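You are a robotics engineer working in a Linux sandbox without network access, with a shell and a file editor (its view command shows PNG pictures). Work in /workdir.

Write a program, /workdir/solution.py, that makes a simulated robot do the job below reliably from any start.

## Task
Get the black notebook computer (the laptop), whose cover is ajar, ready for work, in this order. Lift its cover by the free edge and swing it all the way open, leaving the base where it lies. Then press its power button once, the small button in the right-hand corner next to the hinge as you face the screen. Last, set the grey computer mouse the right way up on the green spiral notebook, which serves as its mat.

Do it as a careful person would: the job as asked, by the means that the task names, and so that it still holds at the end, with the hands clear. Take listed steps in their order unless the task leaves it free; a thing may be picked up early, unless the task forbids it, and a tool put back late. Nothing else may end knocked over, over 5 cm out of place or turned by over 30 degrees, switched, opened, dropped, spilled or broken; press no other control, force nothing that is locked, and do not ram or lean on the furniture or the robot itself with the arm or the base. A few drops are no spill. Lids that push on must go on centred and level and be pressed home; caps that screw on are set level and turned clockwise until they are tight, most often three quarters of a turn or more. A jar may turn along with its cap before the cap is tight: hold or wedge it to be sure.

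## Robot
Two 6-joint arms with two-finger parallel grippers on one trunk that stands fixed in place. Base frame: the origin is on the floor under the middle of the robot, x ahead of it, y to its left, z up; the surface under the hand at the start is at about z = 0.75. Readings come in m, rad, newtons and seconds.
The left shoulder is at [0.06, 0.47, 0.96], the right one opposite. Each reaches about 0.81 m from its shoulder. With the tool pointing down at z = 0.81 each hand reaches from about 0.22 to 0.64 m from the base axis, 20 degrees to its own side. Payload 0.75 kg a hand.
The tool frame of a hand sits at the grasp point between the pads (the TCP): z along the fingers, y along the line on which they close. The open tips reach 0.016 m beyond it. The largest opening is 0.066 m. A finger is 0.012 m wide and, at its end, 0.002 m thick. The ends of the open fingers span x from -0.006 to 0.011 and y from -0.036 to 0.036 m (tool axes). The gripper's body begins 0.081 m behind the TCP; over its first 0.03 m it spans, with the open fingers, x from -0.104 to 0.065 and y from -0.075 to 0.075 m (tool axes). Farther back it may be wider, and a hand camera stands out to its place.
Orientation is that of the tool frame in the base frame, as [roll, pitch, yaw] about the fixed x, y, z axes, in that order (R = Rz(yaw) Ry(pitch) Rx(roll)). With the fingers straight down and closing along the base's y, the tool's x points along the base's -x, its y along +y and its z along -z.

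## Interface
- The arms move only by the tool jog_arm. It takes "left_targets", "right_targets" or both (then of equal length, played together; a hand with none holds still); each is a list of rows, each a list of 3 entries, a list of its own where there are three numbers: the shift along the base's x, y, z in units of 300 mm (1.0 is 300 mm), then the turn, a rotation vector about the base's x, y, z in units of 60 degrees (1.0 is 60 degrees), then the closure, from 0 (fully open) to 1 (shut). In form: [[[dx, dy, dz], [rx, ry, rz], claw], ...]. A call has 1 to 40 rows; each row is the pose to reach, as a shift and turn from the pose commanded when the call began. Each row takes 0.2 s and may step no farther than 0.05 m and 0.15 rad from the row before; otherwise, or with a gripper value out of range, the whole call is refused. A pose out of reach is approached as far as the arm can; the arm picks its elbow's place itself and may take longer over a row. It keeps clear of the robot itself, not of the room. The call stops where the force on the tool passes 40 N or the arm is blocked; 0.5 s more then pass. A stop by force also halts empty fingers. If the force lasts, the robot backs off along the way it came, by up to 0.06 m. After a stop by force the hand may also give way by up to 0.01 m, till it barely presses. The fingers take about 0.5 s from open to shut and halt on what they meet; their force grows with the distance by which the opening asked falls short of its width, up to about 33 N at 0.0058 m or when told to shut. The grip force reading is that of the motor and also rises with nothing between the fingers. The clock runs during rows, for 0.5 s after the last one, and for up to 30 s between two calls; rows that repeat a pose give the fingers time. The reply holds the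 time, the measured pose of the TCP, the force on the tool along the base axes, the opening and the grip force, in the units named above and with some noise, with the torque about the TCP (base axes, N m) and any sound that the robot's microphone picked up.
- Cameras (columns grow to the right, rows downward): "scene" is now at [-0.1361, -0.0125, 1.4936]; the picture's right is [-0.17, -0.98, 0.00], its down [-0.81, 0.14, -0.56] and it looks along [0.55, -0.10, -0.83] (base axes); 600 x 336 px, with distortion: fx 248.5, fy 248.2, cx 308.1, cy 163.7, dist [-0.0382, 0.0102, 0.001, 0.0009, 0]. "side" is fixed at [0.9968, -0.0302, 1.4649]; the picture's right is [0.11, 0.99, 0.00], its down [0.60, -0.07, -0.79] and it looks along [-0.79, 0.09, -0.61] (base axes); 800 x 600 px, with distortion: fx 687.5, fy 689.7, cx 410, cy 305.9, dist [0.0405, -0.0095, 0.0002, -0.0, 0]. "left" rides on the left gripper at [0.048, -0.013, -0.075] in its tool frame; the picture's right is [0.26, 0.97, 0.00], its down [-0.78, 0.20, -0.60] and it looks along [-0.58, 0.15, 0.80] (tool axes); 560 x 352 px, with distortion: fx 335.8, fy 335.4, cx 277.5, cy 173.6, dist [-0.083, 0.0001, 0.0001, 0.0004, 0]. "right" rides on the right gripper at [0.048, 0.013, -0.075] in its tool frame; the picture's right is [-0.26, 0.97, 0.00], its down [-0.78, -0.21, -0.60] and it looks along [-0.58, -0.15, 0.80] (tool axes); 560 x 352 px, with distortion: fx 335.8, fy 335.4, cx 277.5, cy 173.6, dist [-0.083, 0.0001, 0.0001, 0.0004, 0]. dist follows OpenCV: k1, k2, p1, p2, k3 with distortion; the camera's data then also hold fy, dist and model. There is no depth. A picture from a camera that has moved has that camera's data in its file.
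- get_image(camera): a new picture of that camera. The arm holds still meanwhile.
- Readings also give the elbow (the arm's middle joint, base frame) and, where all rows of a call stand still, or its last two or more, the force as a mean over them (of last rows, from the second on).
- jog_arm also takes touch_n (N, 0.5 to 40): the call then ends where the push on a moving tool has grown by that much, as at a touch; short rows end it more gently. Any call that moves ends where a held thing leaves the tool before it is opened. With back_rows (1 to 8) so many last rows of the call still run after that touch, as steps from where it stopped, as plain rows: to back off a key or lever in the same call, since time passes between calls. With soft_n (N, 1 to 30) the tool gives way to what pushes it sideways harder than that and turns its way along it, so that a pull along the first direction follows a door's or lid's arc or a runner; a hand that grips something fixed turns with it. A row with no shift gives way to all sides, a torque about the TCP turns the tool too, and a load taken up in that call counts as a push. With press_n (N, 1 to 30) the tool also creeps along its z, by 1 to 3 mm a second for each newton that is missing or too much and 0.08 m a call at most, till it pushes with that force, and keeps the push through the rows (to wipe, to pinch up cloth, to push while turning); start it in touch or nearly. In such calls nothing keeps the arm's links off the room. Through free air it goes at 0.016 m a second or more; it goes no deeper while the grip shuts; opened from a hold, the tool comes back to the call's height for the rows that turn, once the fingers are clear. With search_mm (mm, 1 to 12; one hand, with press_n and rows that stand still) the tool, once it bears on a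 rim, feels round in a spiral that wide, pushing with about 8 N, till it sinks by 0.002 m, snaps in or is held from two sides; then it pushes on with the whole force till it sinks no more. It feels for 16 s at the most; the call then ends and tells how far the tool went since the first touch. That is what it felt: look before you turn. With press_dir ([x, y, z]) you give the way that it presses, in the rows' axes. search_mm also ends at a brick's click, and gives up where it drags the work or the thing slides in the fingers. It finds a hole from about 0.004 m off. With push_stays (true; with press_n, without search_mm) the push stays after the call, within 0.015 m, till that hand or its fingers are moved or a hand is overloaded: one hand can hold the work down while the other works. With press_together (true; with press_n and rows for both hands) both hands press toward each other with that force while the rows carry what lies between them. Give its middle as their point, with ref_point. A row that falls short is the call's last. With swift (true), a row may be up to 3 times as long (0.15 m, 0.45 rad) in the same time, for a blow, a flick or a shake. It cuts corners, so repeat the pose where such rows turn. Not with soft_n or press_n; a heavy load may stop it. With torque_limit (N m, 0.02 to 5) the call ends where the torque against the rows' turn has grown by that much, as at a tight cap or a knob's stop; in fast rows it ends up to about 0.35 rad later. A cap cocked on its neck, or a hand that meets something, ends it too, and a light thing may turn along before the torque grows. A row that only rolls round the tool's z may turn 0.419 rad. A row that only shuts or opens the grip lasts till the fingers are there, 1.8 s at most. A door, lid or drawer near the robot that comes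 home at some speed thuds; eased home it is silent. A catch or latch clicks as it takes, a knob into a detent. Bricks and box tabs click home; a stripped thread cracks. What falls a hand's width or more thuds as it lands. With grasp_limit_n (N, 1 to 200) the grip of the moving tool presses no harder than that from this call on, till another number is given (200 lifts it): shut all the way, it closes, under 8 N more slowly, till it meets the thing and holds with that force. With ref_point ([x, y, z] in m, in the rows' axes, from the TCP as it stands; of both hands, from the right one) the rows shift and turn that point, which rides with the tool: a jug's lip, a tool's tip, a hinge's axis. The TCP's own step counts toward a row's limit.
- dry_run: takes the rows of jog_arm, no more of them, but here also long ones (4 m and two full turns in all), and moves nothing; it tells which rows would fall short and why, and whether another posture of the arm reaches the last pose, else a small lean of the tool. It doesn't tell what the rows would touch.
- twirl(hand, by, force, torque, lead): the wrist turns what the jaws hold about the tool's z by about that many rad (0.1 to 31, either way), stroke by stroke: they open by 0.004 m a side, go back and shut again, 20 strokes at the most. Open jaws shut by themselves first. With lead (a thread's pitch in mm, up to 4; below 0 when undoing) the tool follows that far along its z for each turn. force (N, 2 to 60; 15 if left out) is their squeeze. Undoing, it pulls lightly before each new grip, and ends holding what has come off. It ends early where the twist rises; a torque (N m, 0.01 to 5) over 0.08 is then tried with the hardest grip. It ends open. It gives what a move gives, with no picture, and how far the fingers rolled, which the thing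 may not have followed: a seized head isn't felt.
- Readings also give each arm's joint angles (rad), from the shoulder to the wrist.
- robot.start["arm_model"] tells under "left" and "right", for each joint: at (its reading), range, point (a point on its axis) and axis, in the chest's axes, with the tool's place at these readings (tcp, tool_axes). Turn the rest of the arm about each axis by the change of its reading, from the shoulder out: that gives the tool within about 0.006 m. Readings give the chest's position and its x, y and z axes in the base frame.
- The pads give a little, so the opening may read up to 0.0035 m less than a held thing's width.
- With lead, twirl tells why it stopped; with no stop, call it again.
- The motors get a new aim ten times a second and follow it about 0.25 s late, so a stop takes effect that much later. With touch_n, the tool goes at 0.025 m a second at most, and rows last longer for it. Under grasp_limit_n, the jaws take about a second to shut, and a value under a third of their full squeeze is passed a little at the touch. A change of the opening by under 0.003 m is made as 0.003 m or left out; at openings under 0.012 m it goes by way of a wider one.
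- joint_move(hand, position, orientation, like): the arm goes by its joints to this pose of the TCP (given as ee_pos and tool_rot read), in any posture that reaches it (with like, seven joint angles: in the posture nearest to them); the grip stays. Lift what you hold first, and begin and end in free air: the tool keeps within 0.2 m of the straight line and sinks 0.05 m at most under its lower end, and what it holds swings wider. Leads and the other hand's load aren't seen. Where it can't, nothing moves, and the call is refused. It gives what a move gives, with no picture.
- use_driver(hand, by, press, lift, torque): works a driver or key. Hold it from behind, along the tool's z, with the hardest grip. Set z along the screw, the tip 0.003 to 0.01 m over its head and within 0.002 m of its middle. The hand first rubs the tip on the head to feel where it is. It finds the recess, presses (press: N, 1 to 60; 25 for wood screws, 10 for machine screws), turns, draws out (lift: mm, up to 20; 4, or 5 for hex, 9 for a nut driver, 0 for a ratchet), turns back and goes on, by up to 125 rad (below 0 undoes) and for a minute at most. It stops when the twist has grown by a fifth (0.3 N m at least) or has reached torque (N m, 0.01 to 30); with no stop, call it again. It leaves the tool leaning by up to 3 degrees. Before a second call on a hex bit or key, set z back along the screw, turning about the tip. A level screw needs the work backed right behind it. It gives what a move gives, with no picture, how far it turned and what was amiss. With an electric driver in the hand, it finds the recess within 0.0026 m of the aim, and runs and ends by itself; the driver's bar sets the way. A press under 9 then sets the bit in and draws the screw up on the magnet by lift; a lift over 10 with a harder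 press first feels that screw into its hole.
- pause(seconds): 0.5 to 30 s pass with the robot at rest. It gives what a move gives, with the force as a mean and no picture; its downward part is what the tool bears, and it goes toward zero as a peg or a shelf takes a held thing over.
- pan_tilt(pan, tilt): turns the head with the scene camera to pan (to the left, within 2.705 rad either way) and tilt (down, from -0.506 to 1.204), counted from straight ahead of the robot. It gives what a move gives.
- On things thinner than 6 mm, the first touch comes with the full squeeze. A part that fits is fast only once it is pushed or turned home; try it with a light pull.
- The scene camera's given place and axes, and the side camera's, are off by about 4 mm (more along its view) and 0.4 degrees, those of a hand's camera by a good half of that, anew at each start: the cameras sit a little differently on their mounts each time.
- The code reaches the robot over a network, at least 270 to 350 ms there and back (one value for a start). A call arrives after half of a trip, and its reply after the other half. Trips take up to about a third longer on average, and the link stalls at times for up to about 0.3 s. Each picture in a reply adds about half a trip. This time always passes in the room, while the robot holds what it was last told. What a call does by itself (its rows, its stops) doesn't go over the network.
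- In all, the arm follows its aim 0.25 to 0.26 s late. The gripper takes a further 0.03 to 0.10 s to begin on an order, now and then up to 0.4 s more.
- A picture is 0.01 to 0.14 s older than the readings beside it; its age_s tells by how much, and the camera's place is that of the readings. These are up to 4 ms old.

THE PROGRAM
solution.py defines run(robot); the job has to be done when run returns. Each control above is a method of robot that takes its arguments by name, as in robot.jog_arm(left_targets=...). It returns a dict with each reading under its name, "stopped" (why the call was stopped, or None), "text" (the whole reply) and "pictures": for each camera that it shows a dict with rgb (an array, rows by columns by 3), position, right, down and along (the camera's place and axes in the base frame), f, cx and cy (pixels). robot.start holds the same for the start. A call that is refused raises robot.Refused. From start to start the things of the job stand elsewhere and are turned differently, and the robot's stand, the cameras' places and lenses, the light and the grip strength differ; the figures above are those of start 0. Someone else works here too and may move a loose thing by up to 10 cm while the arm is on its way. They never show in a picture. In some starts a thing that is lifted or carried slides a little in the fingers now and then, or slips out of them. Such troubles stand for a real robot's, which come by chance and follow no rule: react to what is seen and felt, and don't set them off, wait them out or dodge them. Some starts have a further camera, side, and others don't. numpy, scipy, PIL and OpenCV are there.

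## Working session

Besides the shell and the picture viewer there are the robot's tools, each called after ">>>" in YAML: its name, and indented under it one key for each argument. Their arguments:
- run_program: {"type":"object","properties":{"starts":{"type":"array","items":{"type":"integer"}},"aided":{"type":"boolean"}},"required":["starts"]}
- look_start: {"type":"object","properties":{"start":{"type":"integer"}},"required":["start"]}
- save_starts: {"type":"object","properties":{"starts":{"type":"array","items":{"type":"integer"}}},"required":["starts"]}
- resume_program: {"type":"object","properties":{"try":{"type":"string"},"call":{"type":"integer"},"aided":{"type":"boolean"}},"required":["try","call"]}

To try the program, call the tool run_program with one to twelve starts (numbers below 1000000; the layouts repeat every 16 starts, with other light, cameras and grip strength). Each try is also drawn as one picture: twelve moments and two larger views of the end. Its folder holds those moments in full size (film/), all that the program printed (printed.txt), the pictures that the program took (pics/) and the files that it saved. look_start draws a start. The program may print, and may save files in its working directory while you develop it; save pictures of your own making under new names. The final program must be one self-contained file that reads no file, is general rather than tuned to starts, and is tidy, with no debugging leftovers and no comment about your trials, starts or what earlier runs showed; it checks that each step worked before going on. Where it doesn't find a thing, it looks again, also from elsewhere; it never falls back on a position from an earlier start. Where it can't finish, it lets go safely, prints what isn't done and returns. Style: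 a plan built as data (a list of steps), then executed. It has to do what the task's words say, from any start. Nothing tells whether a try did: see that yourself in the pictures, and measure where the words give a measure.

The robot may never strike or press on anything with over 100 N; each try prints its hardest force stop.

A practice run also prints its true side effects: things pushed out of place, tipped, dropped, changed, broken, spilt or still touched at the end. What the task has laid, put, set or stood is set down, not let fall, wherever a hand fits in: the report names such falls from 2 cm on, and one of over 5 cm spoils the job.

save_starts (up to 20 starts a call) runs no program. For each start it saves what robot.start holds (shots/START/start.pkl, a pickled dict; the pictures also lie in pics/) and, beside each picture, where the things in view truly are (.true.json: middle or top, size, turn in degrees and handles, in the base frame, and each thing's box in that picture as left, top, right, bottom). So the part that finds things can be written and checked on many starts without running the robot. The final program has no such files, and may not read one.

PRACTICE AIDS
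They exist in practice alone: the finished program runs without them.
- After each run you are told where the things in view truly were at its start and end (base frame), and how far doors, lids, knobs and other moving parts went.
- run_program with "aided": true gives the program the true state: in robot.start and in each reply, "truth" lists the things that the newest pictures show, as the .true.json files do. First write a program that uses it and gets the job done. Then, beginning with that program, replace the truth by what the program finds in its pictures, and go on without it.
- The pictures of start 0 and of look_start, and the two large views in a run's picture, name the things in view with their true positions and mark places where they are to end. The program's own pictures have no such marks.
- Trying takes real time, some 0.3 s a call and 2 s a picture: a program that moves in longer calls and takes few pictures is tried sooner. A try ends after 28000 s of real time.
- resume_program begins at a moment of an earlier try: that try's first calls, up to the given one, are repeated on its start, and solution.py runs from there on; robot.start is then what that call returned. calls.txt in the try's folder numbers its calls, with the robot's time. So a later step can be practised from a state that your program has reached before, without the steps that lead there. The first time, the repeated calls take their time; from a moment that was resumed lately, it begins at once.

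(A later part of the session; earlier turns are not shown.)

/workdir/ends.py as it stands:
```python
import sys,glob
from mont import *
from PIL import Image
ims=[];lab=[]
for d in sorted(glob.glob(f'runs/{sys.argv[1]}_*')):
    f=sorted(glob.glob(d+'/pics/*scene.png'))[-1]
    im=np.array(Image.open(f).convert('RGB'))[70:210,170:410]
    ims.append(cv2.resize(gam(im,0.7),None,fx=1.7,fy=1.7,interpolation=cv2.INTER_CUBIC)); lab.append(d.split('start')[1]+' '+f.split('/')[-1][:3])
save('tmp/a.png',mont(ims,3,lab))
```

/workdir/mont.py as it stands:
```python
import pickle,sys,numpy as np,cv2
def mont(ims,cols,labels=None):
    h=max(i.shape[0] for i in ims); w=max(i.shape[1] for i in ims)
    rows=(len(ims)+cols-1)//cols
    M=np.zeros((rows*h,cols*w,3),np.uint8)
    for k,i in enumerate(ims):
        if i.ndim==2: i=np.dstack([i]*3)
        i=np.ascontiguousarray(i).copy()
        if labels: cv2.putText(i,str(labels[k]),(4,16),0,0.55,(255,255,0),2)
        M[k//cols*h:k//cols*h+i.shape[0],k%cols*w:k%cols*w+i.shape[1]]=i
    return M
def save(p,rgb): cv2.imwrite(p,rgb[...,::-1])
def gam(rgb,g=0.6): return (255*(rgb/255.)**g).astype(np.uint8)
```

View /workdir/tmp/a.png

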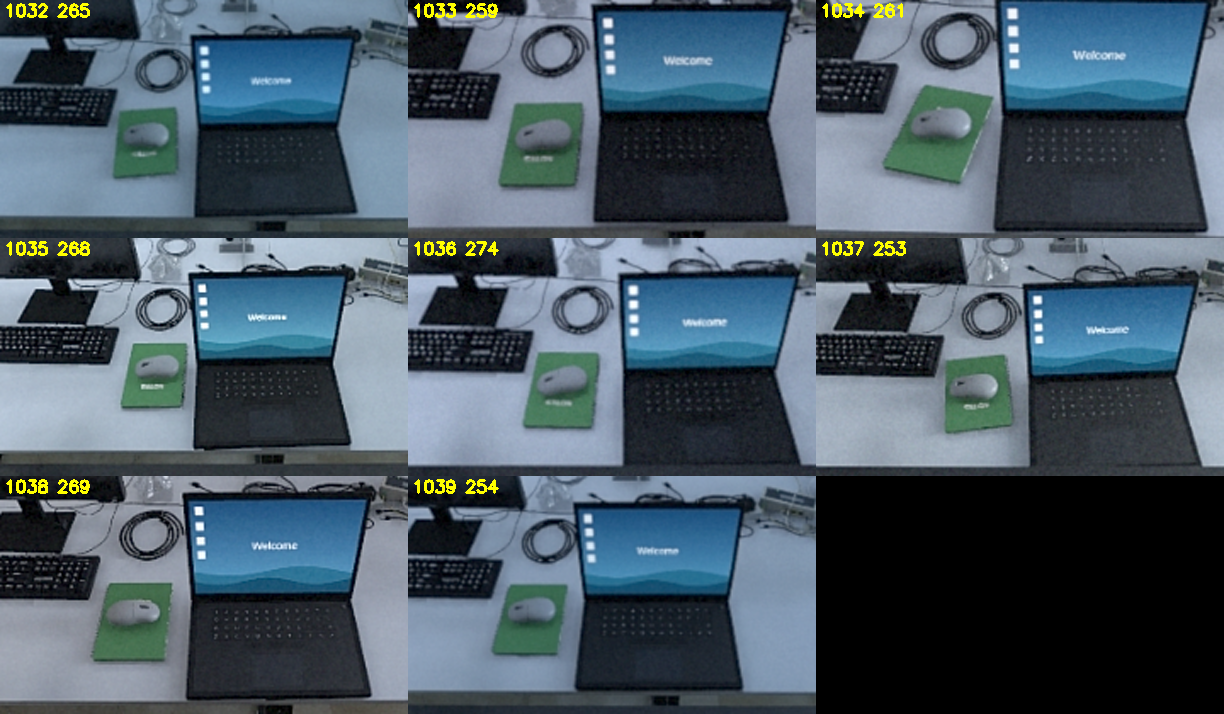

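>>> run_program:
  starts: [48212,190339,275460,333341,407004,512833,598114,640027,733300,801669,876543,954321]

```text
start 48212: the program ran to its end; ended at 361 s after 230 calls; force stops 0; side effects: none; picture: runs/054_start48212/film.png
truly, at the start (base frame, m): laptop lid middle [0.432, -0.13, 0.813], turned to 19.9 degrees (shut 0.0, open 105.0); computer mouse middle [0.332, 0.226, 0.769], turned 172.0 degrees; notebook middle [0.495, 0.17, 0.756], turned -90.0 degrees; laptop middle [0.425, -0.13, 0.76], turned 90.0 degrees
truly, at the end (base frame, m): laptop lid middle [0.577, -0.129, 0.887], turned to 105.0 degrees (shut 0.0, open 105.0); computer mouse middle [0.493, 0.165, 0.782], turned 173.0 degrees; notebook middle [0.494, 0.17, 0.756], turned -90.0 degrees; right Shift key middle [0.596, 0.456, 0.772], slid to -0.0 (shut 0.0, open 0.004); number pad 0 key middle [0.575, 0.347, 0.772], slid to -0.0 (shut 0.0, open 0.004); Space key middle [0.581, 0.583, 0.772], slid to -0.0 (shut 0.0, open 0.004); Enter key middle [0.615, 0.451, 0.772], slid to -0.0 (shut 0.0, open 0.004); number pad Enter key middle [0.583, 0.3, 0.772], slid to -0.0 (shut 0.0, open 0.004)
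truly, parts that move: laptop lid turns from 0 (shut) to 105 (open) degrees: 19.9 at the start, 19.7 to 105 on the way, 105 at the end; right Ctrl key slides from 0 (shut) to 4 (open) mm: -0 at the start, -0 to -0 on the way, -0 at the end; Fn key slides from 0 (shut) to 4 (open) mm: -0 at the start, -0 to -0 on the way, -0 at the end; right Alt key slides from 0 (shut) to 4 (open) mm: -0 at the start, -0 to -0 on the way, -0 at the end; right Shift key slides from 0 (shut) to 4 (open) mm: -0 at the start, -0 to -0 on the way, -0 at the end; number pad 0 key slides from 0 (shut) to 4 (open) mm: -0 at the start, -0 to -0 on the way, -0 at the end; Space key slides from 0 (shut) to 4 (open) mm: -0 at the start, -0 to -0 on the way, -0 at the end; comma key slides from 0 (shut) to 4 (open) mm: -0 at the start, -0 to -0 on the way, -0 at the end
All steps are done.

start 190339: the program ran to its end; ended at 365 s after 230 calls; force stops 0; side effects: none; picture: runs/054_start190339/film.png
truly, at the start (base frame, m): laptop lid middle [0.382, -0.13, 0.812], turned to 19.8 degrees (shut 0.0, open 105.0); computer mouse middle [0.275, 0.165, 0.769], turned 0.0 degrees; notebook middle [0.445, 0.17, 0.756], turned -90.0 degrees; laptop middle [0.375, -0.13, 0.76], turned 90.0 degrees
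truly, at the end (base frame, m): laptop lid middle [0.521, -0.13, 0.887], turned to 105.0 degrees (shut 0.0, open 105.0); laptop power button middle [0.471, -0.289, 0.766], slid to -0.0 (shut 0.0, open 0.002); computer mouse middle [0.444, 0.169, 0.782], turned 0.0 degrees; notebook middle [0.445, 0.17, 0.756], turned -90.0 degrees; Menu key middle [0.528, 0.466, 0.772], slid to -0.0 (shut 0.0, open 0.004); right Ctrl key middle [0.527, 0.443, 0.772], slid to -0.0 (shut 0.0, open 0.004); Fn key middle [0.529, 0.49, 0.772], slid to -0.0 (shut 0.0, open 0.004); Left key middle [0.527, 0.417, 0.772], slid to -0.0 (shut 0.0, open 0.004); right Alt key middle [0.529, 0.513, 0.772], slid to -0.0 (shut 0.0, open 0.004); Down key middle [0.526, 0.398, 0.772], slid to -0.0 (shut 0.0, open 0.004); Right key middle [0.526, 0.38, 0.772], slid to -0.0 (shut 0.0, open 0.004); right Shift key middle [0.546, 0.456, 0.772], slid to -0.0 (shut 0.0, open 0.004); Up key middle [0.545, 0.398, 0.772], slid to -0.0 (shut 0.0, open 0.004); number pad 0 key middle [0.525, 0.347, 0.772], slid to -0.0 (shut 0.0, open 0.004); Space key middle [0.531, 0.583, 0.772], slid to -0.0 (shut 0.0, open 0.004); Enter key middle [0.565, 0.451, 0.772], slid to -0.0 (shut 0.0, open 0.004)
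truly, parts that move: laptop lid turns from 0 (shut) to 105 (open) degrees: 19.8 at the start, 19.6 to 105 on the way, 105 at the end; Menu key slides from 0 (shut) to 4 (open) mm: -0 at the start, -0 to -0 on the way, -0 at the end; right Ctrl key slides from 0 (shut) to 4 (open) mm: -0 at the start, -0 to -0 on the way, -0 at the end; Fn key slides from 0 (shut) to 4 (open) mm: -0 at the start, -0 to -0 on the way, -0 at the end; Left key slides from 0 (shut) to 4 (open) mm: -0 at the start, -0 to -0 on the way, -0 at the end; right Alt key slides from 0 (shut) to 4 (open) mm: -0 at the start, -0 to -0 on the way, -0 at the end; Down key slides from 0 (shut) to 4 (open) mm: -0 at the start, -0 to -0 on the way, -0 at the end; Right key slides from 0 (shut) to 4 (open) mm: -0 at the start, -0 to -0 on the way, -0 at the end
All steps are done.

start 275460: the program ran to its end; ended at 382 s after 231 calls; force stops 0; side effects: none; picture: runs/054_start275460/film.png
truly, at the start (base frame, m): laptop lid middle [0.432, -0.13, 0.813], turned to 19.9 degrees (shut 0.0, open 105.0); computer mouse middle [0.332, 0.226, 0.769], turned 171.0 degrees; notebook middle [0.495, 0.17, 0.756], turned -90.0 degrees; laptop middle [0.425, -0.13, 0.76], turned 90.0 degrees
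truly, at the end (base frame, m): laptop lid middle [0.574, -0.129, 0.887], turned to 105.0 degrees (shut 0.0, open 105.0); computer mouse middle [0.493, 0.163, 0.782], turned 173.0 degrees; notebook middle [0.494, 0.17, 0.756], turned -90.0 degrees; Menu key middle [0.578, 0.466, 0.772], slid to -0.0 (shut 0.0, open 0.004); right Ctrl key middle [0.577, 0.443, 0.772], slid to -0.0 (shut 0.0, open 0.004); Fn key middle [0.579, 0.489, 0.772], slid to -0.0 (shut 0.0, open 0.004); Left key middle [0.577, 0.417, 0.772], slid to -0.0 (shut 0.0, open 0.004); right Alt key middle [0.579, 0.513, 0.772], slid to -0.0 (shut 0.0, open 0.004); Down key middle [0.576, 0.398, 0.772], slid to -0.0 (shut 0.0, open 0.004); Right key middle [0.576, 0.38, 0.772], slid to -0.0 (shut 0.0, open 0.004); right Shift key middle [0.597, 0.456, 0.772], slid to -0.0 (shut 0.0, open 0.004); slash key middle [0.597, 0.491, 0.772], slid to -0.0 (shut 0.0, open 0.004); number pad 0 key middle [0.575, 0.347, 0.772], slid to -0.0 (shut 0.0, open 0.004); dot key middle [0.598, 0.51, 0.772], slid to -0.0 (shut 0.0, open 0.004); Up key middle [0.595, 0.398, 0.772], slid to -0.0 (shut 0.0, open 0.004); Space key middle [0.581, 0.583, 0.772], slid to -0.0 (shut 0.0, open 0.004)
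truly, parts that move: laptop lid turns from 0 (shut) to 105 (open) degrees: 19.9 at the start, 19.7 to 105 on the way, 105 at the end; Menu key slides from 0 (shut) to 4 (open) mm: -0 at the start, -0 to -0 on the way, -0 at the end; right Ctrl key slides from 0 (shut) to 4 (open) mm: -0 at the start, -0 to -0 on the way, -0 at the end; Fn key slides from 0 (shut) to 4 (open) mm: -0 at the start, -0 to -0 on the way, -0 at the end; Left key slides from 0 (shut) to 4 (open) mm: -0 at the start, -0 to -0 on the way, -0 at the end; right Alt key slides from 0 (shut) to 4 (open) mm: -0 at the start, -0 to -0 on the way, -0 at the end; Down key slides from 0 (shut) to 4 (open) mm: -0 at the start, -0 to -0 on the way, -0 at the end; Right key slides from 0 (shut) to 4 (open) mm: -0 at the start, -0 to -0 on the way, -0 at the end
All steps are done.

start 333341: the program ran to its end; ended at 362 s after 227 calls; force stops 0; side effects: none; picture: runs/054_start333341/film.png
truly, at the start (base frame, m): laptop lid middle [0.332, -0.13, 0.813], turned to 20.0 degrees (shut 0.0, open 105.0); computer mouse middle [0.245, 0.15, 0.769], turned 0.0 degrees; notebook middle [0.41, 0.169, 0.756], turned 98.0 degrees; laptop middle [0.325, -0.13, 0.76], turned 90.0 degrees
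truly, at the end (base frame, m): laptop lid middle [0.477, -0.13, 0.887], turned to 105.0 degrees (shut 0.0, open 105.0); laptop power button middle [0.427, -0.289, 0.766], slid to -0.0 (shut 0.0, open 0.002); computer mouse middle [0.409, 0.176, 0.782], turned 0.0 degrees; notebook middle [0.41, 0.169, 0.756], turned 98.0 degrees; Menu key middle [0.478, 0.466, 0.772], slid to -0.0 (shut 0.0, open 0.004); right Ctrl key middle [0.477, 0.443, 0.772], slid to -0.0 (shut 0.0, open 0.004); Fn key middle [0.479, 0.49, 0.772], slid to -0.0 (shut 0.0, open 0.004); Left key middle [0.477, 0.417, 0.772], slid to -0.0 (shut 0.0, open 0.004); right Alt key middle [0.479, 0.513, 0.772], slid to -0.0 (shut 0.0, open 0.004); Down key middle [0.476, 0.398, 0.772], slid to -0.0 (shut 0.0, open 0.004); Right key middle [0.476, 0.38, 0.772], slid to -0.0 (shut 0.0, open 0.004); right Shift key middle [0.497, 0.456, 0.772], slid to -0.0 (shut 0.0, open 0.004); slash key middle [0.497, 0.491, 0.772], slid to -0.0 (shut 0.0, open 0.004); dot key middle [0.498, 0.51, 0.772], slid to -0.0 (shut 0.0, open 0.004); Up key middle [0.495, 0.398, 0.772], slid to -0.0 (shut 0.0, open 0.004); comma key middle [0.498, 0.529, 0.772], slid to -0.0 (shut 0.0, open 0.004)
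truly, parts that move: laptop lid turns from 0 (shut) to 105 (open) degrees: 20 at the start, 19.8 to 105 on the way, 105 at the end; Menu key slides from 0 (shut) to 4 (open) mm: -0 at the start, -0 to -0 on the way, -0 at the end; right Ctrl key slides from 0 (shut) to 4 (open) mm: -0 at the start, -0 to -0 on the way, -0 at the end; Fn key slides from 0 (shut) to 4 (open) mm: -0 at the start, -0 to -0 on the way, -0 at the end; Left key slides from 0 (shut) to 4 (open) mm: -0 at the start, -0 to -0 on the way, -0 at the end; Down key slides from 0 (shut) to 4 (open) mm: -0 at the start, -0 to -0 on the way, -0 at the end; Right key slides from 0 (shut) to 4 (open) mm: -0 at the start, -0 to -0 on the way, -0 at the end; right Shift key slides from 0 (shut) to 4 (open) mm: -0 at the start, -0 to -0 on the way, -0 at the end
All steps are done.

start 407004: the program ran to its end; ended at 450 s after 285 calls; force stops 0; side effects: none; picture: runs/054_start407004/film.png
truly, at the start (base frame, m): laptop lid middle [0.332, -0.13, 0.812], turned to 19.8 degrees (shut 0.0, open 105.0); computer mouse middle [0.236, 0.2, 0.769], turned 14.0 degrees; notebook middle [0.409, 0.181, 0.756], turned 89.0 degrees; laptop middle [0.325, -0.13, 0.76], turned 90.0 degrees
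truly, at the end (base frame, m): laptop lid middle [0.473, -0.13, 0.887], turned to 105.0 degrees (shut 0.0, open 105.0); laptop power button middle [0.424, -0.289, 0.766], slid to -0.0 (shut 0.0, open 0.002); computer mouse middle [0.412, 0.179, 0.782], turned 17.0 degrees; notebook middle [0.41, 0.181, 0.756], turned 89.0 degrees; Menu key middle [0.478, 0.466, 0.772], slid to -0.0 (shut 0.0, open 0.004); right Ctrl key middle [0.477, 0.443, 0.772], slid to -0.0 (shut 0.0, open 0.004); Fn key middle [0.479, 0.49, 0.772], slid to -0.0 (shut 0.0, open 0.004); Left key middle [0.477, 0.417, 0.772], slid to -0.0 (shut 0.0, open 0.004); right Alt key middle [0.479, 0.513, 0.772], slid to -0.0 (shut 0.0, open 0.004); Down key middle [0.476, 0.398, 0.772], slid to -0.0 (shut 0.0, open 0.004); right Shift key middle [0.496, 0.456, 0.772], slid to -0.0 (shut 0.0, open 0.004); Right key middle [0.476, 0.38, 0.772], slid to -0.0 (shut 0.0, open 0.004); Up key middle [0.495, 0.398, 0.772], slid to -0.0 (shut 0.0, open 0.004); comma key middle [0.498, 0.529, 0.772], slid to -0.0 (shut 0.0, open 0.004); number pad 0 key middle [0.475, 0.347, 0.772], slid to -0.0 (shut 0.0, open 0.004); Space key middle [0.481, 0.583, 0.772], slid to -0.0 (shut 0.0, open 0.004)
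truly, parts that move: laptop lid turns from 0 (shut) to 105 (open) degrees: 19.8 at the start, 19.6 to 105 on the way, 105 at the end; Menu key slides from 0 (shut) to 4 (open) mm: -0 at the start, -0 to -0 on the way, -0 at the end; right Ctrl key slides from 0 (shut) to 4 (open) mm: -0 at the start, -0 to -0 on the way, -0 at the end; Fn key slides from 0 (shut) to 4 (open) mm: -0 at the start, -0 to -0 on the way, -0 at the end; Left key slides from 0 (shut) to 4 (open) mm: -0 at the start, -0 to -0 on the way, -0 at the end; right Alt key slides from 0 (shut) to 4 (open) mm: -0 at the start, -0 to -0 on the way, -0 at the end; Down key slides from 0 (shut) to 4 (open) mm: -0 at the start, -0 to -0 on the way, -0 at the end; Right key slides from 0 (shut) to 4 (open) mm: -0 at the start, -0 to -0 on the way, -0 at the end
Trying to set the mouse on the notebook: the mouse is no longer where it was seen.
Trying to set the mouse on the notebook: the mouse is no longer where it was seen.
All steps are done.

start 512833: the program ran to its end; ended at 366 s after 229 calls; force stops 0; side effects: none; picture: runs/054_start512833/film.png
truly, at the start (base frame, m): laptop lid middle [0.382, -0.13, 0.812], turned to 19.8 degrees (shut 0.0, open 105.0); computer mouse middle [0.293, 0.272, 0.769], turned 3.0 degrees; notebook middle [0.445, 0.17, 0.756], turned -90.0 degrees; laptop middle [0.375, -0.13, 0.76], turned 90.0 degrees
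truly, at the end (base frame, m): laptop lid middle [0.524, -0.124, 0.887], turned to 105.0 degrees (shut 0.0, open 105.0); laptop power button middle [0.474, -0.284, 0.766], slid to -0.0 (shut 0.0, open 0.002); computer mouse middle [0.445, 0.168, 0.782], turned 6.0 degrees; notebook middle [0.445, 0.17, 0.756], turned -90.0 degrees; Menu key middle [0.528, 0.466, 0.772], slid to -0.0 (shut 0.0, open 0.004); right Ctrl key middle [0.527, 0.443, 0.772], slid to -0.0 (shut 0.0, open 0.004); Fn key middle [0.529, 0.489, 0.772], slid to -0.0 (shut 0.0, open 0.004); right Alt key middle [0.529, 0.513, 0.772], slid to -0.0 (shut 0.0, open 0.004); right Shift key middle [0.547, 0.456, 0.772], slid to -0.0 (shut 0.0, open 0.004); number pad 0 key middle [0.525, 0.347, 0.772], slid to -0.0 (shut 0.0, open 0.004); Space key middle [0.531, 0.583, 0.772], slid to -0.0 (shut 0.0, open 0.004); Enter key middle [0.565, 0.451, 0.772], slid to -0.0 (shut 0.0, open 0.004); backslash key middle [0.584, 0.444, 0.772], slid to -0.0 (shut 0.0, open 0.004); number pad Enter key middle [0.533, 0.3, 0.772], slid to -0.0 (shut 0.0, open 0.004); keyboard middle [0.578, 0.5, 0.757], turned -92.0 degrees; Alt key middle [0.533, 0.653, 0.772], slid to -0.0 (shut 0.0, open 0.004)
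truly, parts that move: laptop lid turns from 0 (shut) to 105 (open) degrees: 19.8 at the start, 19.5 to 105 on the way, 105 at the end; Menu key slides from 0 (shut) to 4 (open) mm: -0 at the start, -0 to -0 on the way, -0 at the end; right Ctrl key slides from 0 (shut) to 4 (open) mm: -0 at the start, -0 to -0 on the way, -0 at the end; Fn key slides from 0 (shut) to 4 (open) mm: -0 at the start, -0 to -0 on the way, -0 at the end; Left key slides from 0 (shut) to 4 (open) mm: -0 at the start, -0 to -0 on the way, -0 at the end; right Alt key slides from 0 (shut) to 4 (open) mm: -0 at the start, -0 to -0 on the way, -0 at the end; Down key slides from 0 (shut) to 4 (open) mm: -0 at the start, -0 to -0 on the way, -0 at the end; Right key slides from 0 (shut) to 4 (open) mm: -0 at the start, -0 to -0 on the way, -0 at the end
All steps are done.

start 598114: the program ran to its end; ended at 335 s after 213 calls; force stops 0; side effects: none; picture: runs/054_start598114/film.png
truly, at the start (base frame, m): laptop lid middle [0.382, -0.03, 0.812], turned to 19.8 degrees (shut 0.0, open 105.0); computer mouse middle [0.282, 0.36, 0.769], turned 9.0 degrees; notebook middle [0.445, 0.27, 0.756], turned -90.0 degrees; laptop middle [0.375, -0.03, 0.76], turned 90.0 degrees
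truly, at the end (base frame, m): laptop lid middle [0.522, -0.029, 0.887], turned to 105.0 degrees (shut 0.0, open 105.0); laptop power button middle [0.474, -0.189, 0.766], slid to -0.0 (shut 0.0, open 0.002); computer mouse middle [0.447, 0.261, 0.782], turned 11.0 degrees; notebook middle [0.445, 0.27, 0.756], turned -90.0 degrees; Right key middle [0.526, 0.48, 0.772], slid to -0.0 (shut 0.0, open 0.004); number pad 0 key middle [0.525, 0.447, 0.772], slid to -0.0 (shut 0.0, open 0.004); Down key middle [0.526, 0.498, 0.772], slid to -0.0 (shut 0.0, open 0.004); number pad dot key middle [0.524, 0.419, 0.772], slid to -0.0 (shut 0.0, open 0.004); Left key middle [0.527, 0.517, 0.772], slid to -0.0 (shut 0.0, open 0.004); right Ctrl key middle [0.528, 0.543, 0.772], slid to -0.0 (shut 0.0, open 0.004); number pad Enter key middle [0.533, 0.4, 0.772], slid to -0.0 (shut 0.0, open 0.004); number pad 1 key middle [0.544, 0.456, 0.772], slid to -0.0 (shut 0.0, open 0.004); number pad 2 key middle [0.543, 0.437, 0.772], slid to -0.0 (shut 0.0, open 0.004); Up key middle [0.545, 0.498, 0.772], slid to -0.0 (shut 0.0, open 0.004); Menu key middle [0.528, 0.566, 0.772], slid to -0.0 (shut 0.0, open 0.004); number pad 3 key middle [0.543, 0.418, 0.772], slid to -0.0 (shut 0.0, open 0.004)
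truly, parts that move: laptop lid turns from 0 (shut) to 105 (open) degrees: 19.8 at the start, 19.5 to 105 on the way, 105 at the end; Right key slides from 0 (shut) to 4 (open) mm: -0 at the start, -0 to -0 on the way, -0 at the end; number pad 0 key slides from 0 (shut) to 4 (open) mm: -0 at the start, -0 to -0 on the way, -0 at the end; Down key slides from 0 (shut) to 4 (open) mm: -0 at the start, -0 to -0 on the way, -0 at the end; number pad dot key slides from 0 (shut) to 4 (open) mm: -0 at the start, -0 to -0 on the way, -0 at the end; Left key slides from 0 (shut) to 4 (open) mm: -0 at the start, -0 to -0 on the way, -0 at the end; right Ctrl key slides from 0 (shut) to 4 (open) mm: -0 at the start, -0 to -0 on the way, -0 at the end; number pad Enter key slides from 0 (shut) to 4 (open) mm: -0 at the start, -0 to -0 on the way, -0 at the end
All steps are done.

start 640027: the program ran to its end; ended at 390 s after 239 calls; force stops 0; side effects: none; picture: runs/054_start640027/film.png
truly, at the start (base frame, m): laptop lid middle [0.382, -0.08, 0.813], turned to 19.9 degrees (shut 0.0, open 105.0); computer mouse middle [0.295, 0.2, 0.769], turned 0.0 degrees; notebook middle [0.471, 0.2, 0.756], turned 90.0 degrees; laptop middle [0.375, -0.08, 0.76], turned 90.0 degrees
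truly, at the end (base frame, m): laptop lid middle [0.525, -0.083, 0.887], turned to 105.0 degrees (shut 0.0, open 105.0); laptop power button middle [0.472, -0.241, 0.766], slid to -0.0 (shut 0.0, open 0.002); computer mouse middle [0.469, 0.197, 0.782], turned 1.0 degrees; notebook middle [0.471, 0.2, 0.756], turned 90.0 degrees; Left key middle [0.527, 0.467, 0.772], slid to -0.0 (shut 0.0, open 0.004); Down key middle [0.526, 0.448, 0.772], slid to -0.0 (shut 0.0, open 0.004); right Ctrl key middle [0.527, 0.493, 0.772], slid to -0.0 (shut 0.0, open 0.004); Right key middle [0.526, 0.43, 0.772], slid to -0.0 (shut 0.0, open 0.004); Menu key middle [0.528, 0.516, 0.772], slid to -0.0 (shut 0.0, open 0.004); number pad 0 key middle [0.525, 0.397, 0.772], slid to -0.0 (shut 0.0, open 0.004); Fn key middle [0.529, 0.54, 0.772], slid to -0.0 (shut 0.0, open 0.004); Up key middle [0.545, 0.448, 0.772], slid to -0.0 (shut 0.0, open 0.004); number pad dot key middle [0.524, 0.369, 0.772], slid to -0.0 (shut 0.0, open 0.004); right Alt key middle [0.529, 0.563, 0.772], slid to -0.0 (shut 0.0, open 0.004); right Shift key middle [0.546, 0.506, 0.772], slid to -0.0 (shut 0.0, open 0.004); number pad 1 key middle [0.544, 0.406, 0.772], slid to -0.0 (shut 0.0, open 0.004)
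truly, parts that move: laptop lid turns from 0 (shut) to 105 (open) degrees: 19.9 at the start, 19.6 to 105 on the way, 105 at the end; Left key slides from 0 (shut) to 4 (open) mm: -0 at the start, -0 to -0 on the way, -0 at the end; Down key slides from 0 (shut) to 4 (open) mm: -0 at the start, -0 to -0 on the way, -0 at the end; right Ctrl key slides from 0 (shut) to 4 (open) mm: -0 at the start, -0 to -0 on the way, -0 at the end; Right key slides from 0 (shut) to 4 (open) mm: -0 at the start, -0 to -0 on the way, -0 at the end; Menu key slides from 0 (shut) to 4 (open) mm: -0 at the start, -0 to -0 on the way, -0 at the end; number pad 0 key slides from 0 (shut) to 4 (open) mm: -0 at the start, -0 to -0 on the way, -0 at the end; Fn key slides from 0 (shut) to 4 (open) mm: -0 at the start, -0 to -0 on the way, -0 at the end
All steps are done.

start 733300: the program ran to its end; ended at 379 s after 236 calls; force stops 0; side effects: none; picture: runs/054_start733300/film.png
truly, at the start (base frame, m): laptop lid middle [0.432, -0.13, 0.813], turned to 19.9 degrees (shut 0.0, open 105.0); computer mouse middle [0.332, 0.226, 0.769], turned 172.0 degrees; notebook middle [0.495, 0.17, 0.756], turned -90.0 degrees; laptop middle [0.425, -0.13, 0.76], turned 90.0 degrees
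truly, at the end (base frame, m): laptop lid middle [0.577, -0.131, 0.887], turned to 105.0 degrees (shut 0.0, open 105.0); computer mouse middle [0.492, 0.166, 0.782], turned 172.0 degrees; notebook middle [0.495, 0.17, 0.756], turned -90.0 degrees; Menu key middle [0.578, 0.466, 0.772], slid to -0.0 (shut 0.0, open 0.004); right Ctrl key middle [0.577, 0.443, 0.772], slid to -0.0 (shut 0.0, open 0.004); Fn key middle [0.579, 0.49, 0.772], slid to -0.0 (shut 0.0, open 0.004); right Alt key middle [0.579, 0.513, 0.772], slid to -0.0 (shut 0.0, open 0.004); right Shift key middle [0.596, 0.456, 0.772], slid to -0.0 (shut 0.0, open 0.004); number pad 0 key middle [0.575, 0.347, 0.772], slid to -0.0 (shut 0.0, open 0.004); Space key middle [0.581, 0.583, 0.772], slid to -0.0 (shut 0.0, open 0.004); number pad dot key middle [0.574, 0.319, 0.772], slid to -0.0 (shut 0.0, open 0.004); number pad 1 key middle [0.594, 0.356, 0.772], slid to -0.0 (shut 0.0, open 0.004); Enter key middle [0.615, 0.451, 0.772], slid to -0.0 (shut 0.0, open 0.004); number pad 2 key middle [0.593, 0.337, 0.772], slid to -0.0 (shut 0.0, open 0.004); number pad 3 key middle [0.593, 0.319, 0.772], slid to -0.0 (shut 0.0, open 0.004); number pad Enter key middle [0.583, 0.3, 0.772], slid to -0.0 (shut 0.0, open 0.004)
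truly, parts that move: laptop lid turns from 0 (shut) to 105 (open) degrees: 19.9 at the start, 19.7 to 105 on the way, 105 at the end; Menu key slides from 0 (shut) to 4 (open) mm: -0 at the start, -0 to -0 on the way, -0 at the end; right Ctrl key slides from 0 (shut) to 4 (open) mm: -0 at the start, -0 to -0 on the way, -0 at the end; Fn key slides from 0 (shut) to 4 (open) mm: -0 at the start, -0 to -0 on the way, -0 at the end; Left key slides from 0 (shut) to 4 (open) mm: -0 at the start, -0 to -0 on the way, -0 at the end; right Alt key slides from 0 (shut) to 4 (open) mm: -0 at the start, -0 to -0 on the way, -0 at the end; Down key slides from 0 (shut) to 4 (open) mm: -0 at the start, -0 to -0 on the way, -0 at the end; Right key slides from 0 (shut) to 4 (open) mm: -0 at the start, -0 to -0 on the way, -0 at the end
All steps are done.

start 801669: the program ran to its end; ended at 365 s after 230 calls; force stops 0; side effects: none; picture: runs/054_start801669/film.png
truly, at the start (base frame, m): laptop lid middle [0.382, -0.08, 0.813], turned to 20.0 degrees (shut 0.0, open 105.0); computer mouse middle [0.289, 0.209, 0.769], turned -176.0 degrees; notebook middle [0.445, 0.22, 0.756], turned -90.0 degrees; laptop middle [0.375, -0.08, 0.76], turned 90.0 degrees
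truly, at the end (base frame, m): laptop lid middle [0.525, -0.08, 0.887], turned to 105.0 degrees (shut 0.0, open 105.0); laptop power button middle [0.475, -0.24, 0.766], slid to -0.0 (shut 0.0, open 0.002); computer mouse middle [0.443, 0.215, 0.782], turned -175.0 degrees; notebook middle [0.445, 0.22, 0.756], turned -90.0 degrees; Left key middle [0.527, 0.467, 0.772], slid to -0.0 (shut 0.0, open 0.004); Down key middle [0.526, 0.448, 0.772], slid to -0.0 (shut 0.0, open 0.004); right Ctrl key middle [0.527, 0.493, 0.772], slid to -0.0 (shut 0.0, open 0.004); Right key middle [0.526, 0.43, 0.772], slid to -0.0 (shut 0.0, open 0.004); Menu key middle [0.528, 0.516, 0.772], slid to -0.0 (shut 0.0, open 0.004); number pad 0 key middle [0.525, 0.397, 0.772], slid to -0.0 (shut 0.0, open 0.004); Fn key middle [0.529, 0.54, 0.772], slid to -0.0 (shut 0.0, open 0.004); Up key middle [0.545, 0.448, 0.772], slid to -0.0 (shut 0.0, open 0.004); right Alt key middle [0.529, 0.563, 0.772], slid to -0.0 (shut 0.0, open 0.004); number pad dot key middle [0.524, 0.369, 0.772], slid to -0.0 (shut 0.0, open 0.004); right Shift key middle [0.546, 0.506, 0.772], slid to -0.0 (shut 0.0, open 0.004); slash key middle [0.547, 0.541, 0.772], slid to -0.0 (shut 0.0, open 0.004)
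truly, parts that move: laptop lid turns from 0 (shut) to 105 (open) degrees: 20 at the start, 19.8 to 105 on the way, 105 at the end; Left key slides from 0 (shut) to 4 (open) mm: -0 at the start, -0 to -0 on the way, -0 at the end; Down key slides from 0 (shut) to 4 (open) mm: -0 at the start, -0 to -0 on the way, -0 at the end; right Ctrl key slides from 0 (shut) to 4 (open) mm: -0 at the start, -0 to -0 on the way, -0 at the end; Right key slides from 0 (shut) to 4 (open) mm: -0 at the start, -0 to -0 on the way, -0 at the end; Menu key slides from 0 (shut) to 4 (open) mm: -0 at the start, -0 to -0 on the way, -0 at the end; number pad 0 key slides from 0 (shut) to 4 (open) mm: -0 at the start, -0 to -0 on the way, -0 at the end; Fn key slides from 0 (shut) to 4 (open) mm: -0 at the start, -0 to -0 on the way, -0 at the end
All steps are done.

start 876543: the program ran to its end; ended at 358 s after 222 calls; force stops 0; side effects: none; picture: runs/054_start876543/film.png
truly, at the start (base frame, m): laptop lid middle [0.382, -0.03, 0.812], turned to 19.8 degrees (shut 0.0, open 105.0); computer mouse middle [0.287, 0.228, 0.769], turned 1.0 degrees; notebook middle [0.445, 0.27, 0.756], turned -90.0 degrees; laptop middle [0.375, -0.03, 0.76], turned 90.0 degrees
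truly, at the end (base frame, m): laptop lid middle [0.526, -0.031, 0.887], turned to 105.0 degrees (shut 0.0, open 105.0); laptop power button middle [0.474, -0.189, 0.766], slid to -0.0 (shut 0.0, open 0.002); computer mouse middle [0.448, 0.268, 0.782], turned 3.0 degrees; notebook middle [0.445, 0.27, 0.756], turned -90.0 degrees; number pad 0 key middle [0.525, 0.447, 0.772], slid to -0.0 (shut 0.0, open 0.004); number pad Enter key middle [0.533, 0.4, 0.772], slid to -0.0 (shut 0.0, open 0.004); Fn key middle [0.529, 0.59, 0.772], slid to -0.0 (shut 0.0, open 0.004); right Shift key middle [0.546, 0.556, 0.772], slid to -0.0 (shut 0.0, open 0.004); right Alt key middle [0.529, 0.613, 0.772], slid to -0.0 (shut 0.0, open 0.004); Enter key middle [0.565, 0.551, 0.772], slid to -0.0 (shut 0.0, open 0.004); number pad plus key middle [0.57, 0.399, 0.772], slid to -0.0 (shut 0.0, open 0.004); empty water bottle middle [0.59, -0.69, 0.86], turned -90.0 degrees; backspace key middle [0.602, 0.548, 0.772], slid to -0.0 (shut 0.0, open 0.004); Space key middle [0.531, 0.683, 0.772], slid to -0.0 (shut 0.0, open 0.004); keyboard middle [0.578, 0.6, 0.757], turned -92.0 degrees
truly, parts that move: laptop lid turns from 0 (shut) to 105 (open) degrees: 19.8 at the start, 19.5 to 105 on the way, 105 at the end; number pad 0 key slides from 0 (shut) to 4 (open) mm: -0 at the start, -0 to -0 on the way, -0 at the end; Right key slides from 0 (shut) to 4 (open) mm: -0 at the start, -0 to -0 on the way, -0 at the end; Down key slides from 0 (shut) to 4 (open) mm: -0 at the start, -0 to -0 on the way, -0 at the end; number pad dot key slides from 0 (shut) to 4 (open) mm: -0 at the start, -0 to -0 on the way, -0 at the end; Left key slides from 0 (shut) to 4 (open) mm: -0 at the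 start, -0 to -0 on the way, -0 at the end; right Ctrl key slides from 0 (shut) to 4 (open) mm: -0 at the start, -0 to -0 on the way, -0 at the end; number pad Enter key slides from 0 (shut) to 4 (open) mm: -0 at the start, -0 to -0 on the way, -0 at the end
All steps are done.

start 954321: the program ran to its end; ended at 377 s after 231 calls; force stops 0; side effects: none; picture: runs/054_start954321/film.png
truly, at the start (base frame, m): laptop lid middle [0.382, -0.13, 0.813], turned to 20.0 degrees (shut 0.0, open 105.0); computer mouse middle [0.293, 0.272, 0.769], turned 3.0 degrees; notebook middle [0.445, 0.17, 0.756], turned -90.0 degrees; laptop middle [0.375, -0.13, 0.76], turned 90.0 degrees
truly, at the end (base frame, m): laptop lid middle [0.525, -0.129, 0.887], turned to 105.0 degrees (shut 0.0, open 105.0); laptop power button middle [0.476, -0.288, 0.766], slid to -0.0 (shut 0.0, open 0.002); computer mouse middle [0.446, 0.167, 0.782], turned 5.0 degrees; notebook middle [0.445, 0.17, 0.756], turned -90.0 degrees; Menu key middle [0.528, 0.466, 0.772], slid to -0.0 (shut 0.0, open 0.004); right Ctrl key middle [0.527, 0.443, 0.772], slid to -0.0 (shut 0.0, open 0.004); Fn key middle [0.529, 0.49, 0.772], slid to -0.0 (shut 0.0, open 0.004); Left key middle [0.527, 0.417, 0.772], slid to -0.0 (shut 0.0, open 0.004); right Alt key middle [0.529, 0.513, 0.772], slid to -0.0 (shut 0.0, open 0.004); Down key middle [0.526, 0.398, 0.772], slid to -0.0 (shut 0.0, open 0.004); Right key middle [0.526, 0.38, 0.772], slid to -0.0 (shut 0.0, open 0.004); right Shift key middle [0.546, 0.456, 0.772], slid to -0.0 (shut 0.0, open 0.004); number pad 0 key middle [0.525, 0.347, 0.772], slid to -0.0 (shut 0.0, open 0.004); Space key middle [0.531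, 0.583, 0.772], slid to -0.0 (shut 0.0, open 0.004); Enter key middle [0.565, 0.451, 0.772], slid to -0.0 (shut 0.0, open 0.004); number pad 1 key middle [0.544, 0.356, 0.772], slid to -0.0 (shut 0.0, open 0.004)
truly, parts that move: laptop lid turns from 0 (shut) to 105 (open) degrees: 20 at the start, 19.8 to 105 on the way, 105 at the end; Menu key slides from 0 (shut) to 4 (open) mm: -0 at the start, -0 to -0 on the way, -0 at the end; right Ctrl key slides from 0 (shut) to 4 (open) mm: -0 at the start, -0 to -0 on the way, -0 at the end; Fn key slides from 0 (shut) to 4 (open) mm: -0 at the start, -0 to -0 on the way, -0 at the end; Left key slides from 0 (shut) to 4 (open) mm: -0 at the start, -0 to -0 on the way, -0 at the end; right Alt key slides from 0 (shut) to 4 (open) mm: -0 at the start, -0 to -0 on the way, -0 at the end; Down key slides from 0 (shut) to 4 (open) mm: -0 at the start, -0 to -0 on the way, -0 at the end; Right key slides from 0 (shut) to 4 (open) mm: -0 at the start, -0 to -0 on the way, -0 at the end
All steps are done.
```

```bash
cd /workdir && python3 ends.py 054; ls runs/054_start407004/pics | grep left.png | tail -14 | tr '\n' ' '; cat show.py; grep -n "def find_mouse" -A52 head.py
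```

```text
000_left.png 014_left.png 017_left.png 019_left.png 022_left.png 176_left.png 184_left.png 190_left.png 201_left.png 209_left.png 215_left.png 226_left.png 234_left.png 241_left.png import sys,pickle
from mont import *
# usage: show.py run cols width idx[:x0,y0,x1,y1]...
L=pickle.load(open(f'runs/{sys.argv[1]}/log.pkl','rb')); cols=int(sys.argv[2]); W=int(sys.argv[3])
ims=[];lab=[]
for a in sys.argv[4:]:
    i=int(a.split(':')[0])
    for c,p in L[i][1]['pictures'].items():
        im=p['rgb']
        if ':' in a:
            x0,y0,x1,y1=map(int,a.split(':')[1].split(',')); im=im[y0:y1,x0:x1]
        ims.append(cv2.resize(gam(im,0.55),(W,int(W*im.shape[0]/im.shape[1])),interpolation=cv2.INTER_AREA if W<im.shape[1] else cv2.INTER_CUBIC));lab.append(f'{i} {L[i][0]}')
save('tmp/a.png',mont(ims,cols,lab))
434:def find_mouse(view, centre, reach, least=1.2):
435-    """The grey mouse within reach of centre; its x axis points at its nose."""
436-    pixels_per_mm = view.focal[0] / np.linalg.norm(view.position - centre) / 1000
437-    rough = mouse_likeness(view, pixels_per_mm, 0.4 + 1.1 * pixels_per_mm)
438-    fine = mouse_likeness(view, pixels_per_mm, 0.5 + 0.3 * pixels_per_mm)
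439-    starts = []
440-    for spot, yaw in itertools.product(dark_spots(view, centre, reach), range(0, 360, 10)):
441-        shifts = Place(np.zeros(3), yaw).at(grid(np.r_[-8:8:9j], (-2, 0, 2), [0]) / 1000 - WHEEL_SLOT.mean(0))
442-        pose = np.r_[spot + shifts[0], yaw]
443-        scores = rough(pose, shifts - shifts[0])
444-        starts.append((np.r_[spot + shifts[scores.argmax()], yaw], scores.max()))
445-    found = [climb(rough, start, [0.002, 0.002, 0.004, 4]) for start, _ in best_of(starts, 10)]
446-    found = [climb(fine, start, [0.001, 0.001, 0.002, 1.5]) for start, _ in best_of(found, 4)]
447-    for pose, score in best_of(found, 1):
448-        globals().update(FOUND=found, FINE=fine, SCORE=score)  #DEV
449-        note('mouse', pose * [1000, 1000, 1000, 1], round(score, 2))  #DEV
450-        if score > least:
451-            return Place(pose[:3], pose[3])
452-    return None
453-
454-
455-def find_button(view, guess, reach):
456-    """The place of the power symbol within reach of guess."""
457-    cell = 0.0004
458-    top, places = view.from_above(guess, reach + 25 * cell, cell)
459-    chequer = np.indices(top.shape[:2], np.float32).sum(0) % 2  # a wholly blank patch would match anything
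460-    grey = blur(top.mean(2), 0.7) + chequer
461-    found = []
462-    for scale in (0.88, 1.0, 1.14):
463-        down, right = np.mgrid[-25:26, -25:26] * cell * 1000 / scale
464-        radius = np.hypot(down, right)
465-        symbol = (np.abs(radius - 1.95) < 0.45) | ((np.abs(right) < 0.45) & (np.abs(down - 1.6) < 1.5))
466-        match = cv2.matchTemplate(grey, blur(0.25 * (radius < 4.5) + symbol, 1.2), cv2.TM_CCOEFF_NORMED)
467-        row, column = np.unravel_index(match.argmax(), match.shape)
468-        found.append((places[row + 25, column + 25], match.max()))
469-    place, score = best_of(found, 1)[0]
470-    note('button', place * 1000, round(float(score), 2))  #DEV
471-    return place if score > 0.7 else None
472-
473-
474-def find_fingertips(view, hand):
475-    """Where a hand's camera sees the point between the ends of its open fingers, in tool axes."""
476-    edges = []
477-    for side in (-OPEN / 2, OPEN / 2):
478-        a, b = np.array([0.005, side, 0]), np.array([-0.005, side, 0])
479-        edges += [(a, b), (a, a + [0.0058, 0, -0.02]), (b, b + [-0.002, 0, -0.011])]
480-    model = np.array([a + (b - a) * np.linspace(0.1, 0.9, 12)[:, None] for a, b in edges])
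481-    image = view.log_grey(1.3)
482-
483-    def score(tips):
484-        uv = view.project((model + tips[..., None, None, :]) @ hand.rot.T + hand.pos)
485-        across = 1.5 * unit(uv[..., -1:, ::-1] - uv[..., :1, ::-1]) * [1, -1]
486-        step = sample(image, uv + across) - sample(image, uv - across)
```

View /workdir/tmp/a.png

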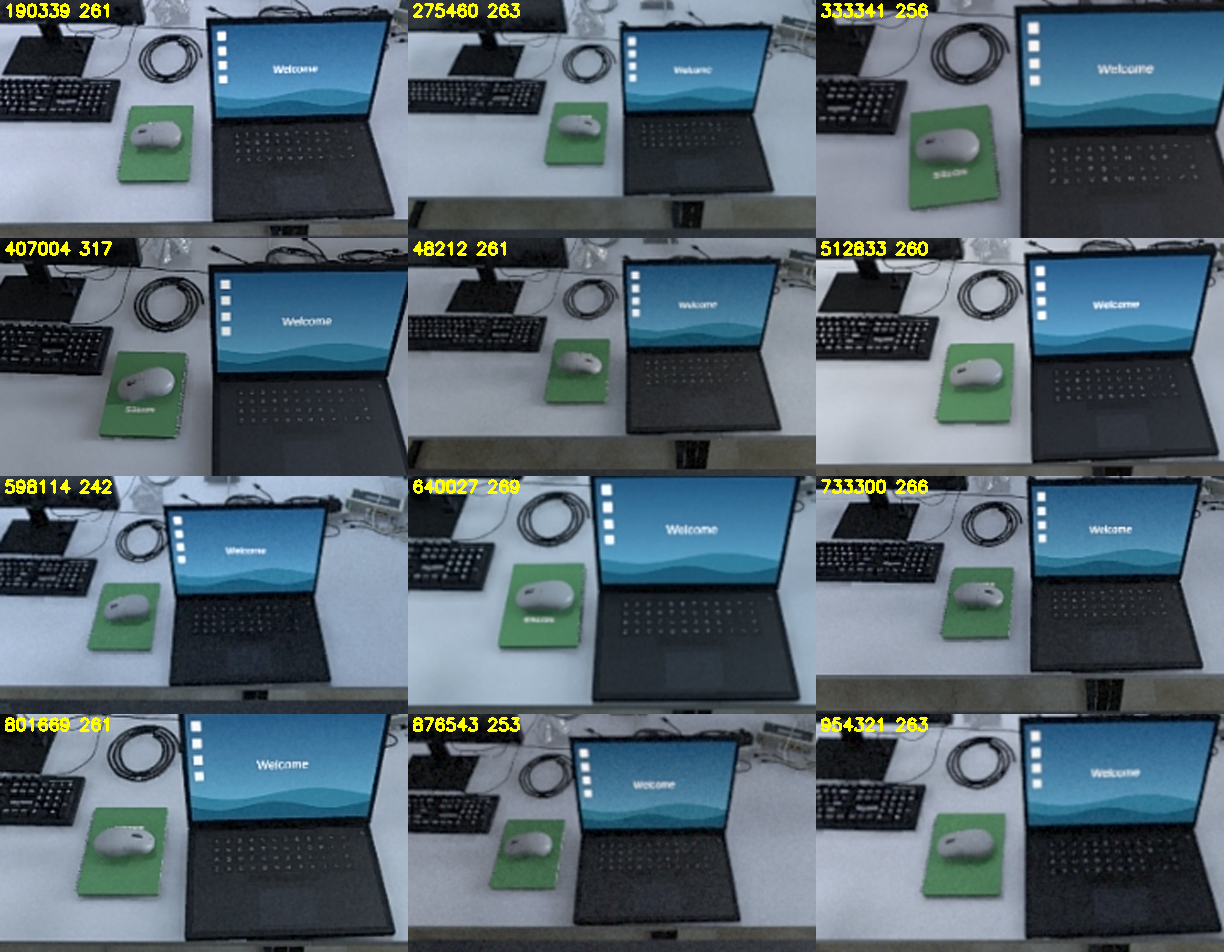

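```bash
cd /workdir && cat runs/054_start407004/pics/190_left.json; sed -n '/^class View/,/def project/p' head.py; sed -n '/^def dark_spots/,/^def find_mouse/p' head.py | head -80; python3 - <<'E'
from mont import *
import cv2
ims=[];lab=[]
for i in (176,184,190,201,209,215,226,234,241):
    im=cv2.imread(f'runs/054_start407004/pics/{i}_left.png')[...,::-1]
    ims.append(cv2.resize(gam(im,0.7),(420,264),interpolation=cv2.INTER_AREA));lab.append(str(i))
save('tmp/a.png',mont(ims,3,lab))
E
```

```text
{"position": [0.2873, 0.1439, 0.8616], "right": [-0.8636, -0.474, 0.1717], "down": [-0.2439, 0.6907, 0.6808], "along": [-0.4413, 0.546, -0.7121], "f": 335.8, "cx": 277.5, "cy": 173.6, "fy": 335.4, "dist": [-0.083, 0.0001, 0.0001, 0.0004, 0], "model": "radial", "age_s": 0.078}class View:
    """One picture with its camera's model."""

    def __init__(self, picture):
        self.rgb = np.asarray(picture["rgb"], np.float32)
        self.position = np.array(picture["position"], float)
        u, _, v = np.linalg.svd(np.array([picture[k] for k in ("right", "down", "along")], float).T)
        self.axes = u @ v
        self.focal = np.array([picture["f"], picture.get("fy", picture["f"])])
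        self.centre = np.array([picture["cx"], picture["cy"]])
        self.distortion = picture.get("dist", [0.0] * 5)

    def placed(self, position, axes):
        view = copy(self)
        view.position, view.axes = position, axes
        return view

    def remounted(self, error):
        """The same picture from a camera that is shifted and turned, in its own axes, by error."""
        twist = Rotation.from_rotvec(error[3:]).as_matrix()
        return self.placed(self.position + self.axes @ error[:3], self.axes @ twist)

    def project(self, points):
def dark_spots(view, centre, reach):
    """Places near centre that look like a mouse's wheel: dark, on an even grey."""
    cell = 0.002
    top, places = view.from_above([centre[0], centre[1], TABLE + 0.036], reach, cell)
    level = blur(np.log(top.min(2) + 15), 1.8)
    ring = [np.roll(level, np.int32(np.round(7 * turn("z", a)[0, :2])), (0, 1)) for a in range(0, 360, 30)]
    low, high = np.sort(ring, axis=0)[[4, 10]]
    in_reach = view.shows(view.project(places)) & (places[..., 0] < 0.68)
    depth = (low - level - (high - low)) * in_reach * (low > np.log(0.25 * view.white().min() + 15))
    peaks = (depth > 0.04) & (depth == cv2.dilate(depth, np.ones((9, 9))))
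    return places[peaks][np.argsort(-depth[peaks])[:16]]


def mouse_likeness(view, pixels_per_mm, sigma):
    """A function that rates poses (x, y, z, yaw) by outline, wheel slot, seams and even grey."""
    close_up = ramp(pixels_per_mm, 0.4, 1.0)
    image = view.log_grey(sigma)
    shade = -np.log((blur(view.rgb, sigma) / view.white()).min(2) + 0.05)

    def likeness(pose, shifts=np.zeros(3)):
        mouse = Place(pose[:3], pose[3])

        def pixels(points):
            return view.project(mouse.at(points) + shifts[..., None, :])

        def across(points, normals, span):
            uv = pixels(points)
            step = unit(view.project(mouse.at(points + 1e-4 * normals)) - view.project(mouse.at(points))) * span * sigma
            return sample(image, np.array([uv - step, uv, uv + step])) * view.shows(uv)

        def seam(points, normal):
            before, on, after = across(points, normal, 2.5)
            return saturate((before + after) / 2 - on, 0.1 / sigma).mean(-1)

        grazing = 0.1 - np.abs((unit(mouse.local(view.position) - SHELL) * SHELL_NORMALS).sum(-1))
        inner, _, outer = across(SHELL[grazing > 0], SHELL_NORMALS[grazing > 0], 1.5)
        outline = np.average(saturate(np.abs(outer - inner), 0.1), -1, grazing[grazing > 0])
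        inner, _, outer = across(SLOT_EDGES, SLOT_NORMALS, 1.5)
        slot = saturate(outer - inner, 0.3).mean(-1)
        seams = (seam(CROSS_SEAM, X) + 0.5 * seam(MIDDLE_SEAM, Y)) * close_up
        body = sample(shade, pixels(PLAIN_SHELL))
        flaws = 2 * body.std(-1) + np.interp(body.mean(-1), [0.1, 0.25, 0.8, 1.4], [0.5 - 0.5 * close_up, 0, 0, 1.5])
        afloat = (pose[2] - TABLE - 0.006) / 0.04 / min(pixels_per_mm, 1)
        globals()['TERMS'] = np.round([outline, slot, seams, flaws, body.mean()], 2) if globals().get('DBG') else 0  #DEV
        return 2 * outline + 1.5 * slot + seams - flaws - afloat ** 2

    return likeness


def find_mouse(view, centre, reach, least=1.2):
```

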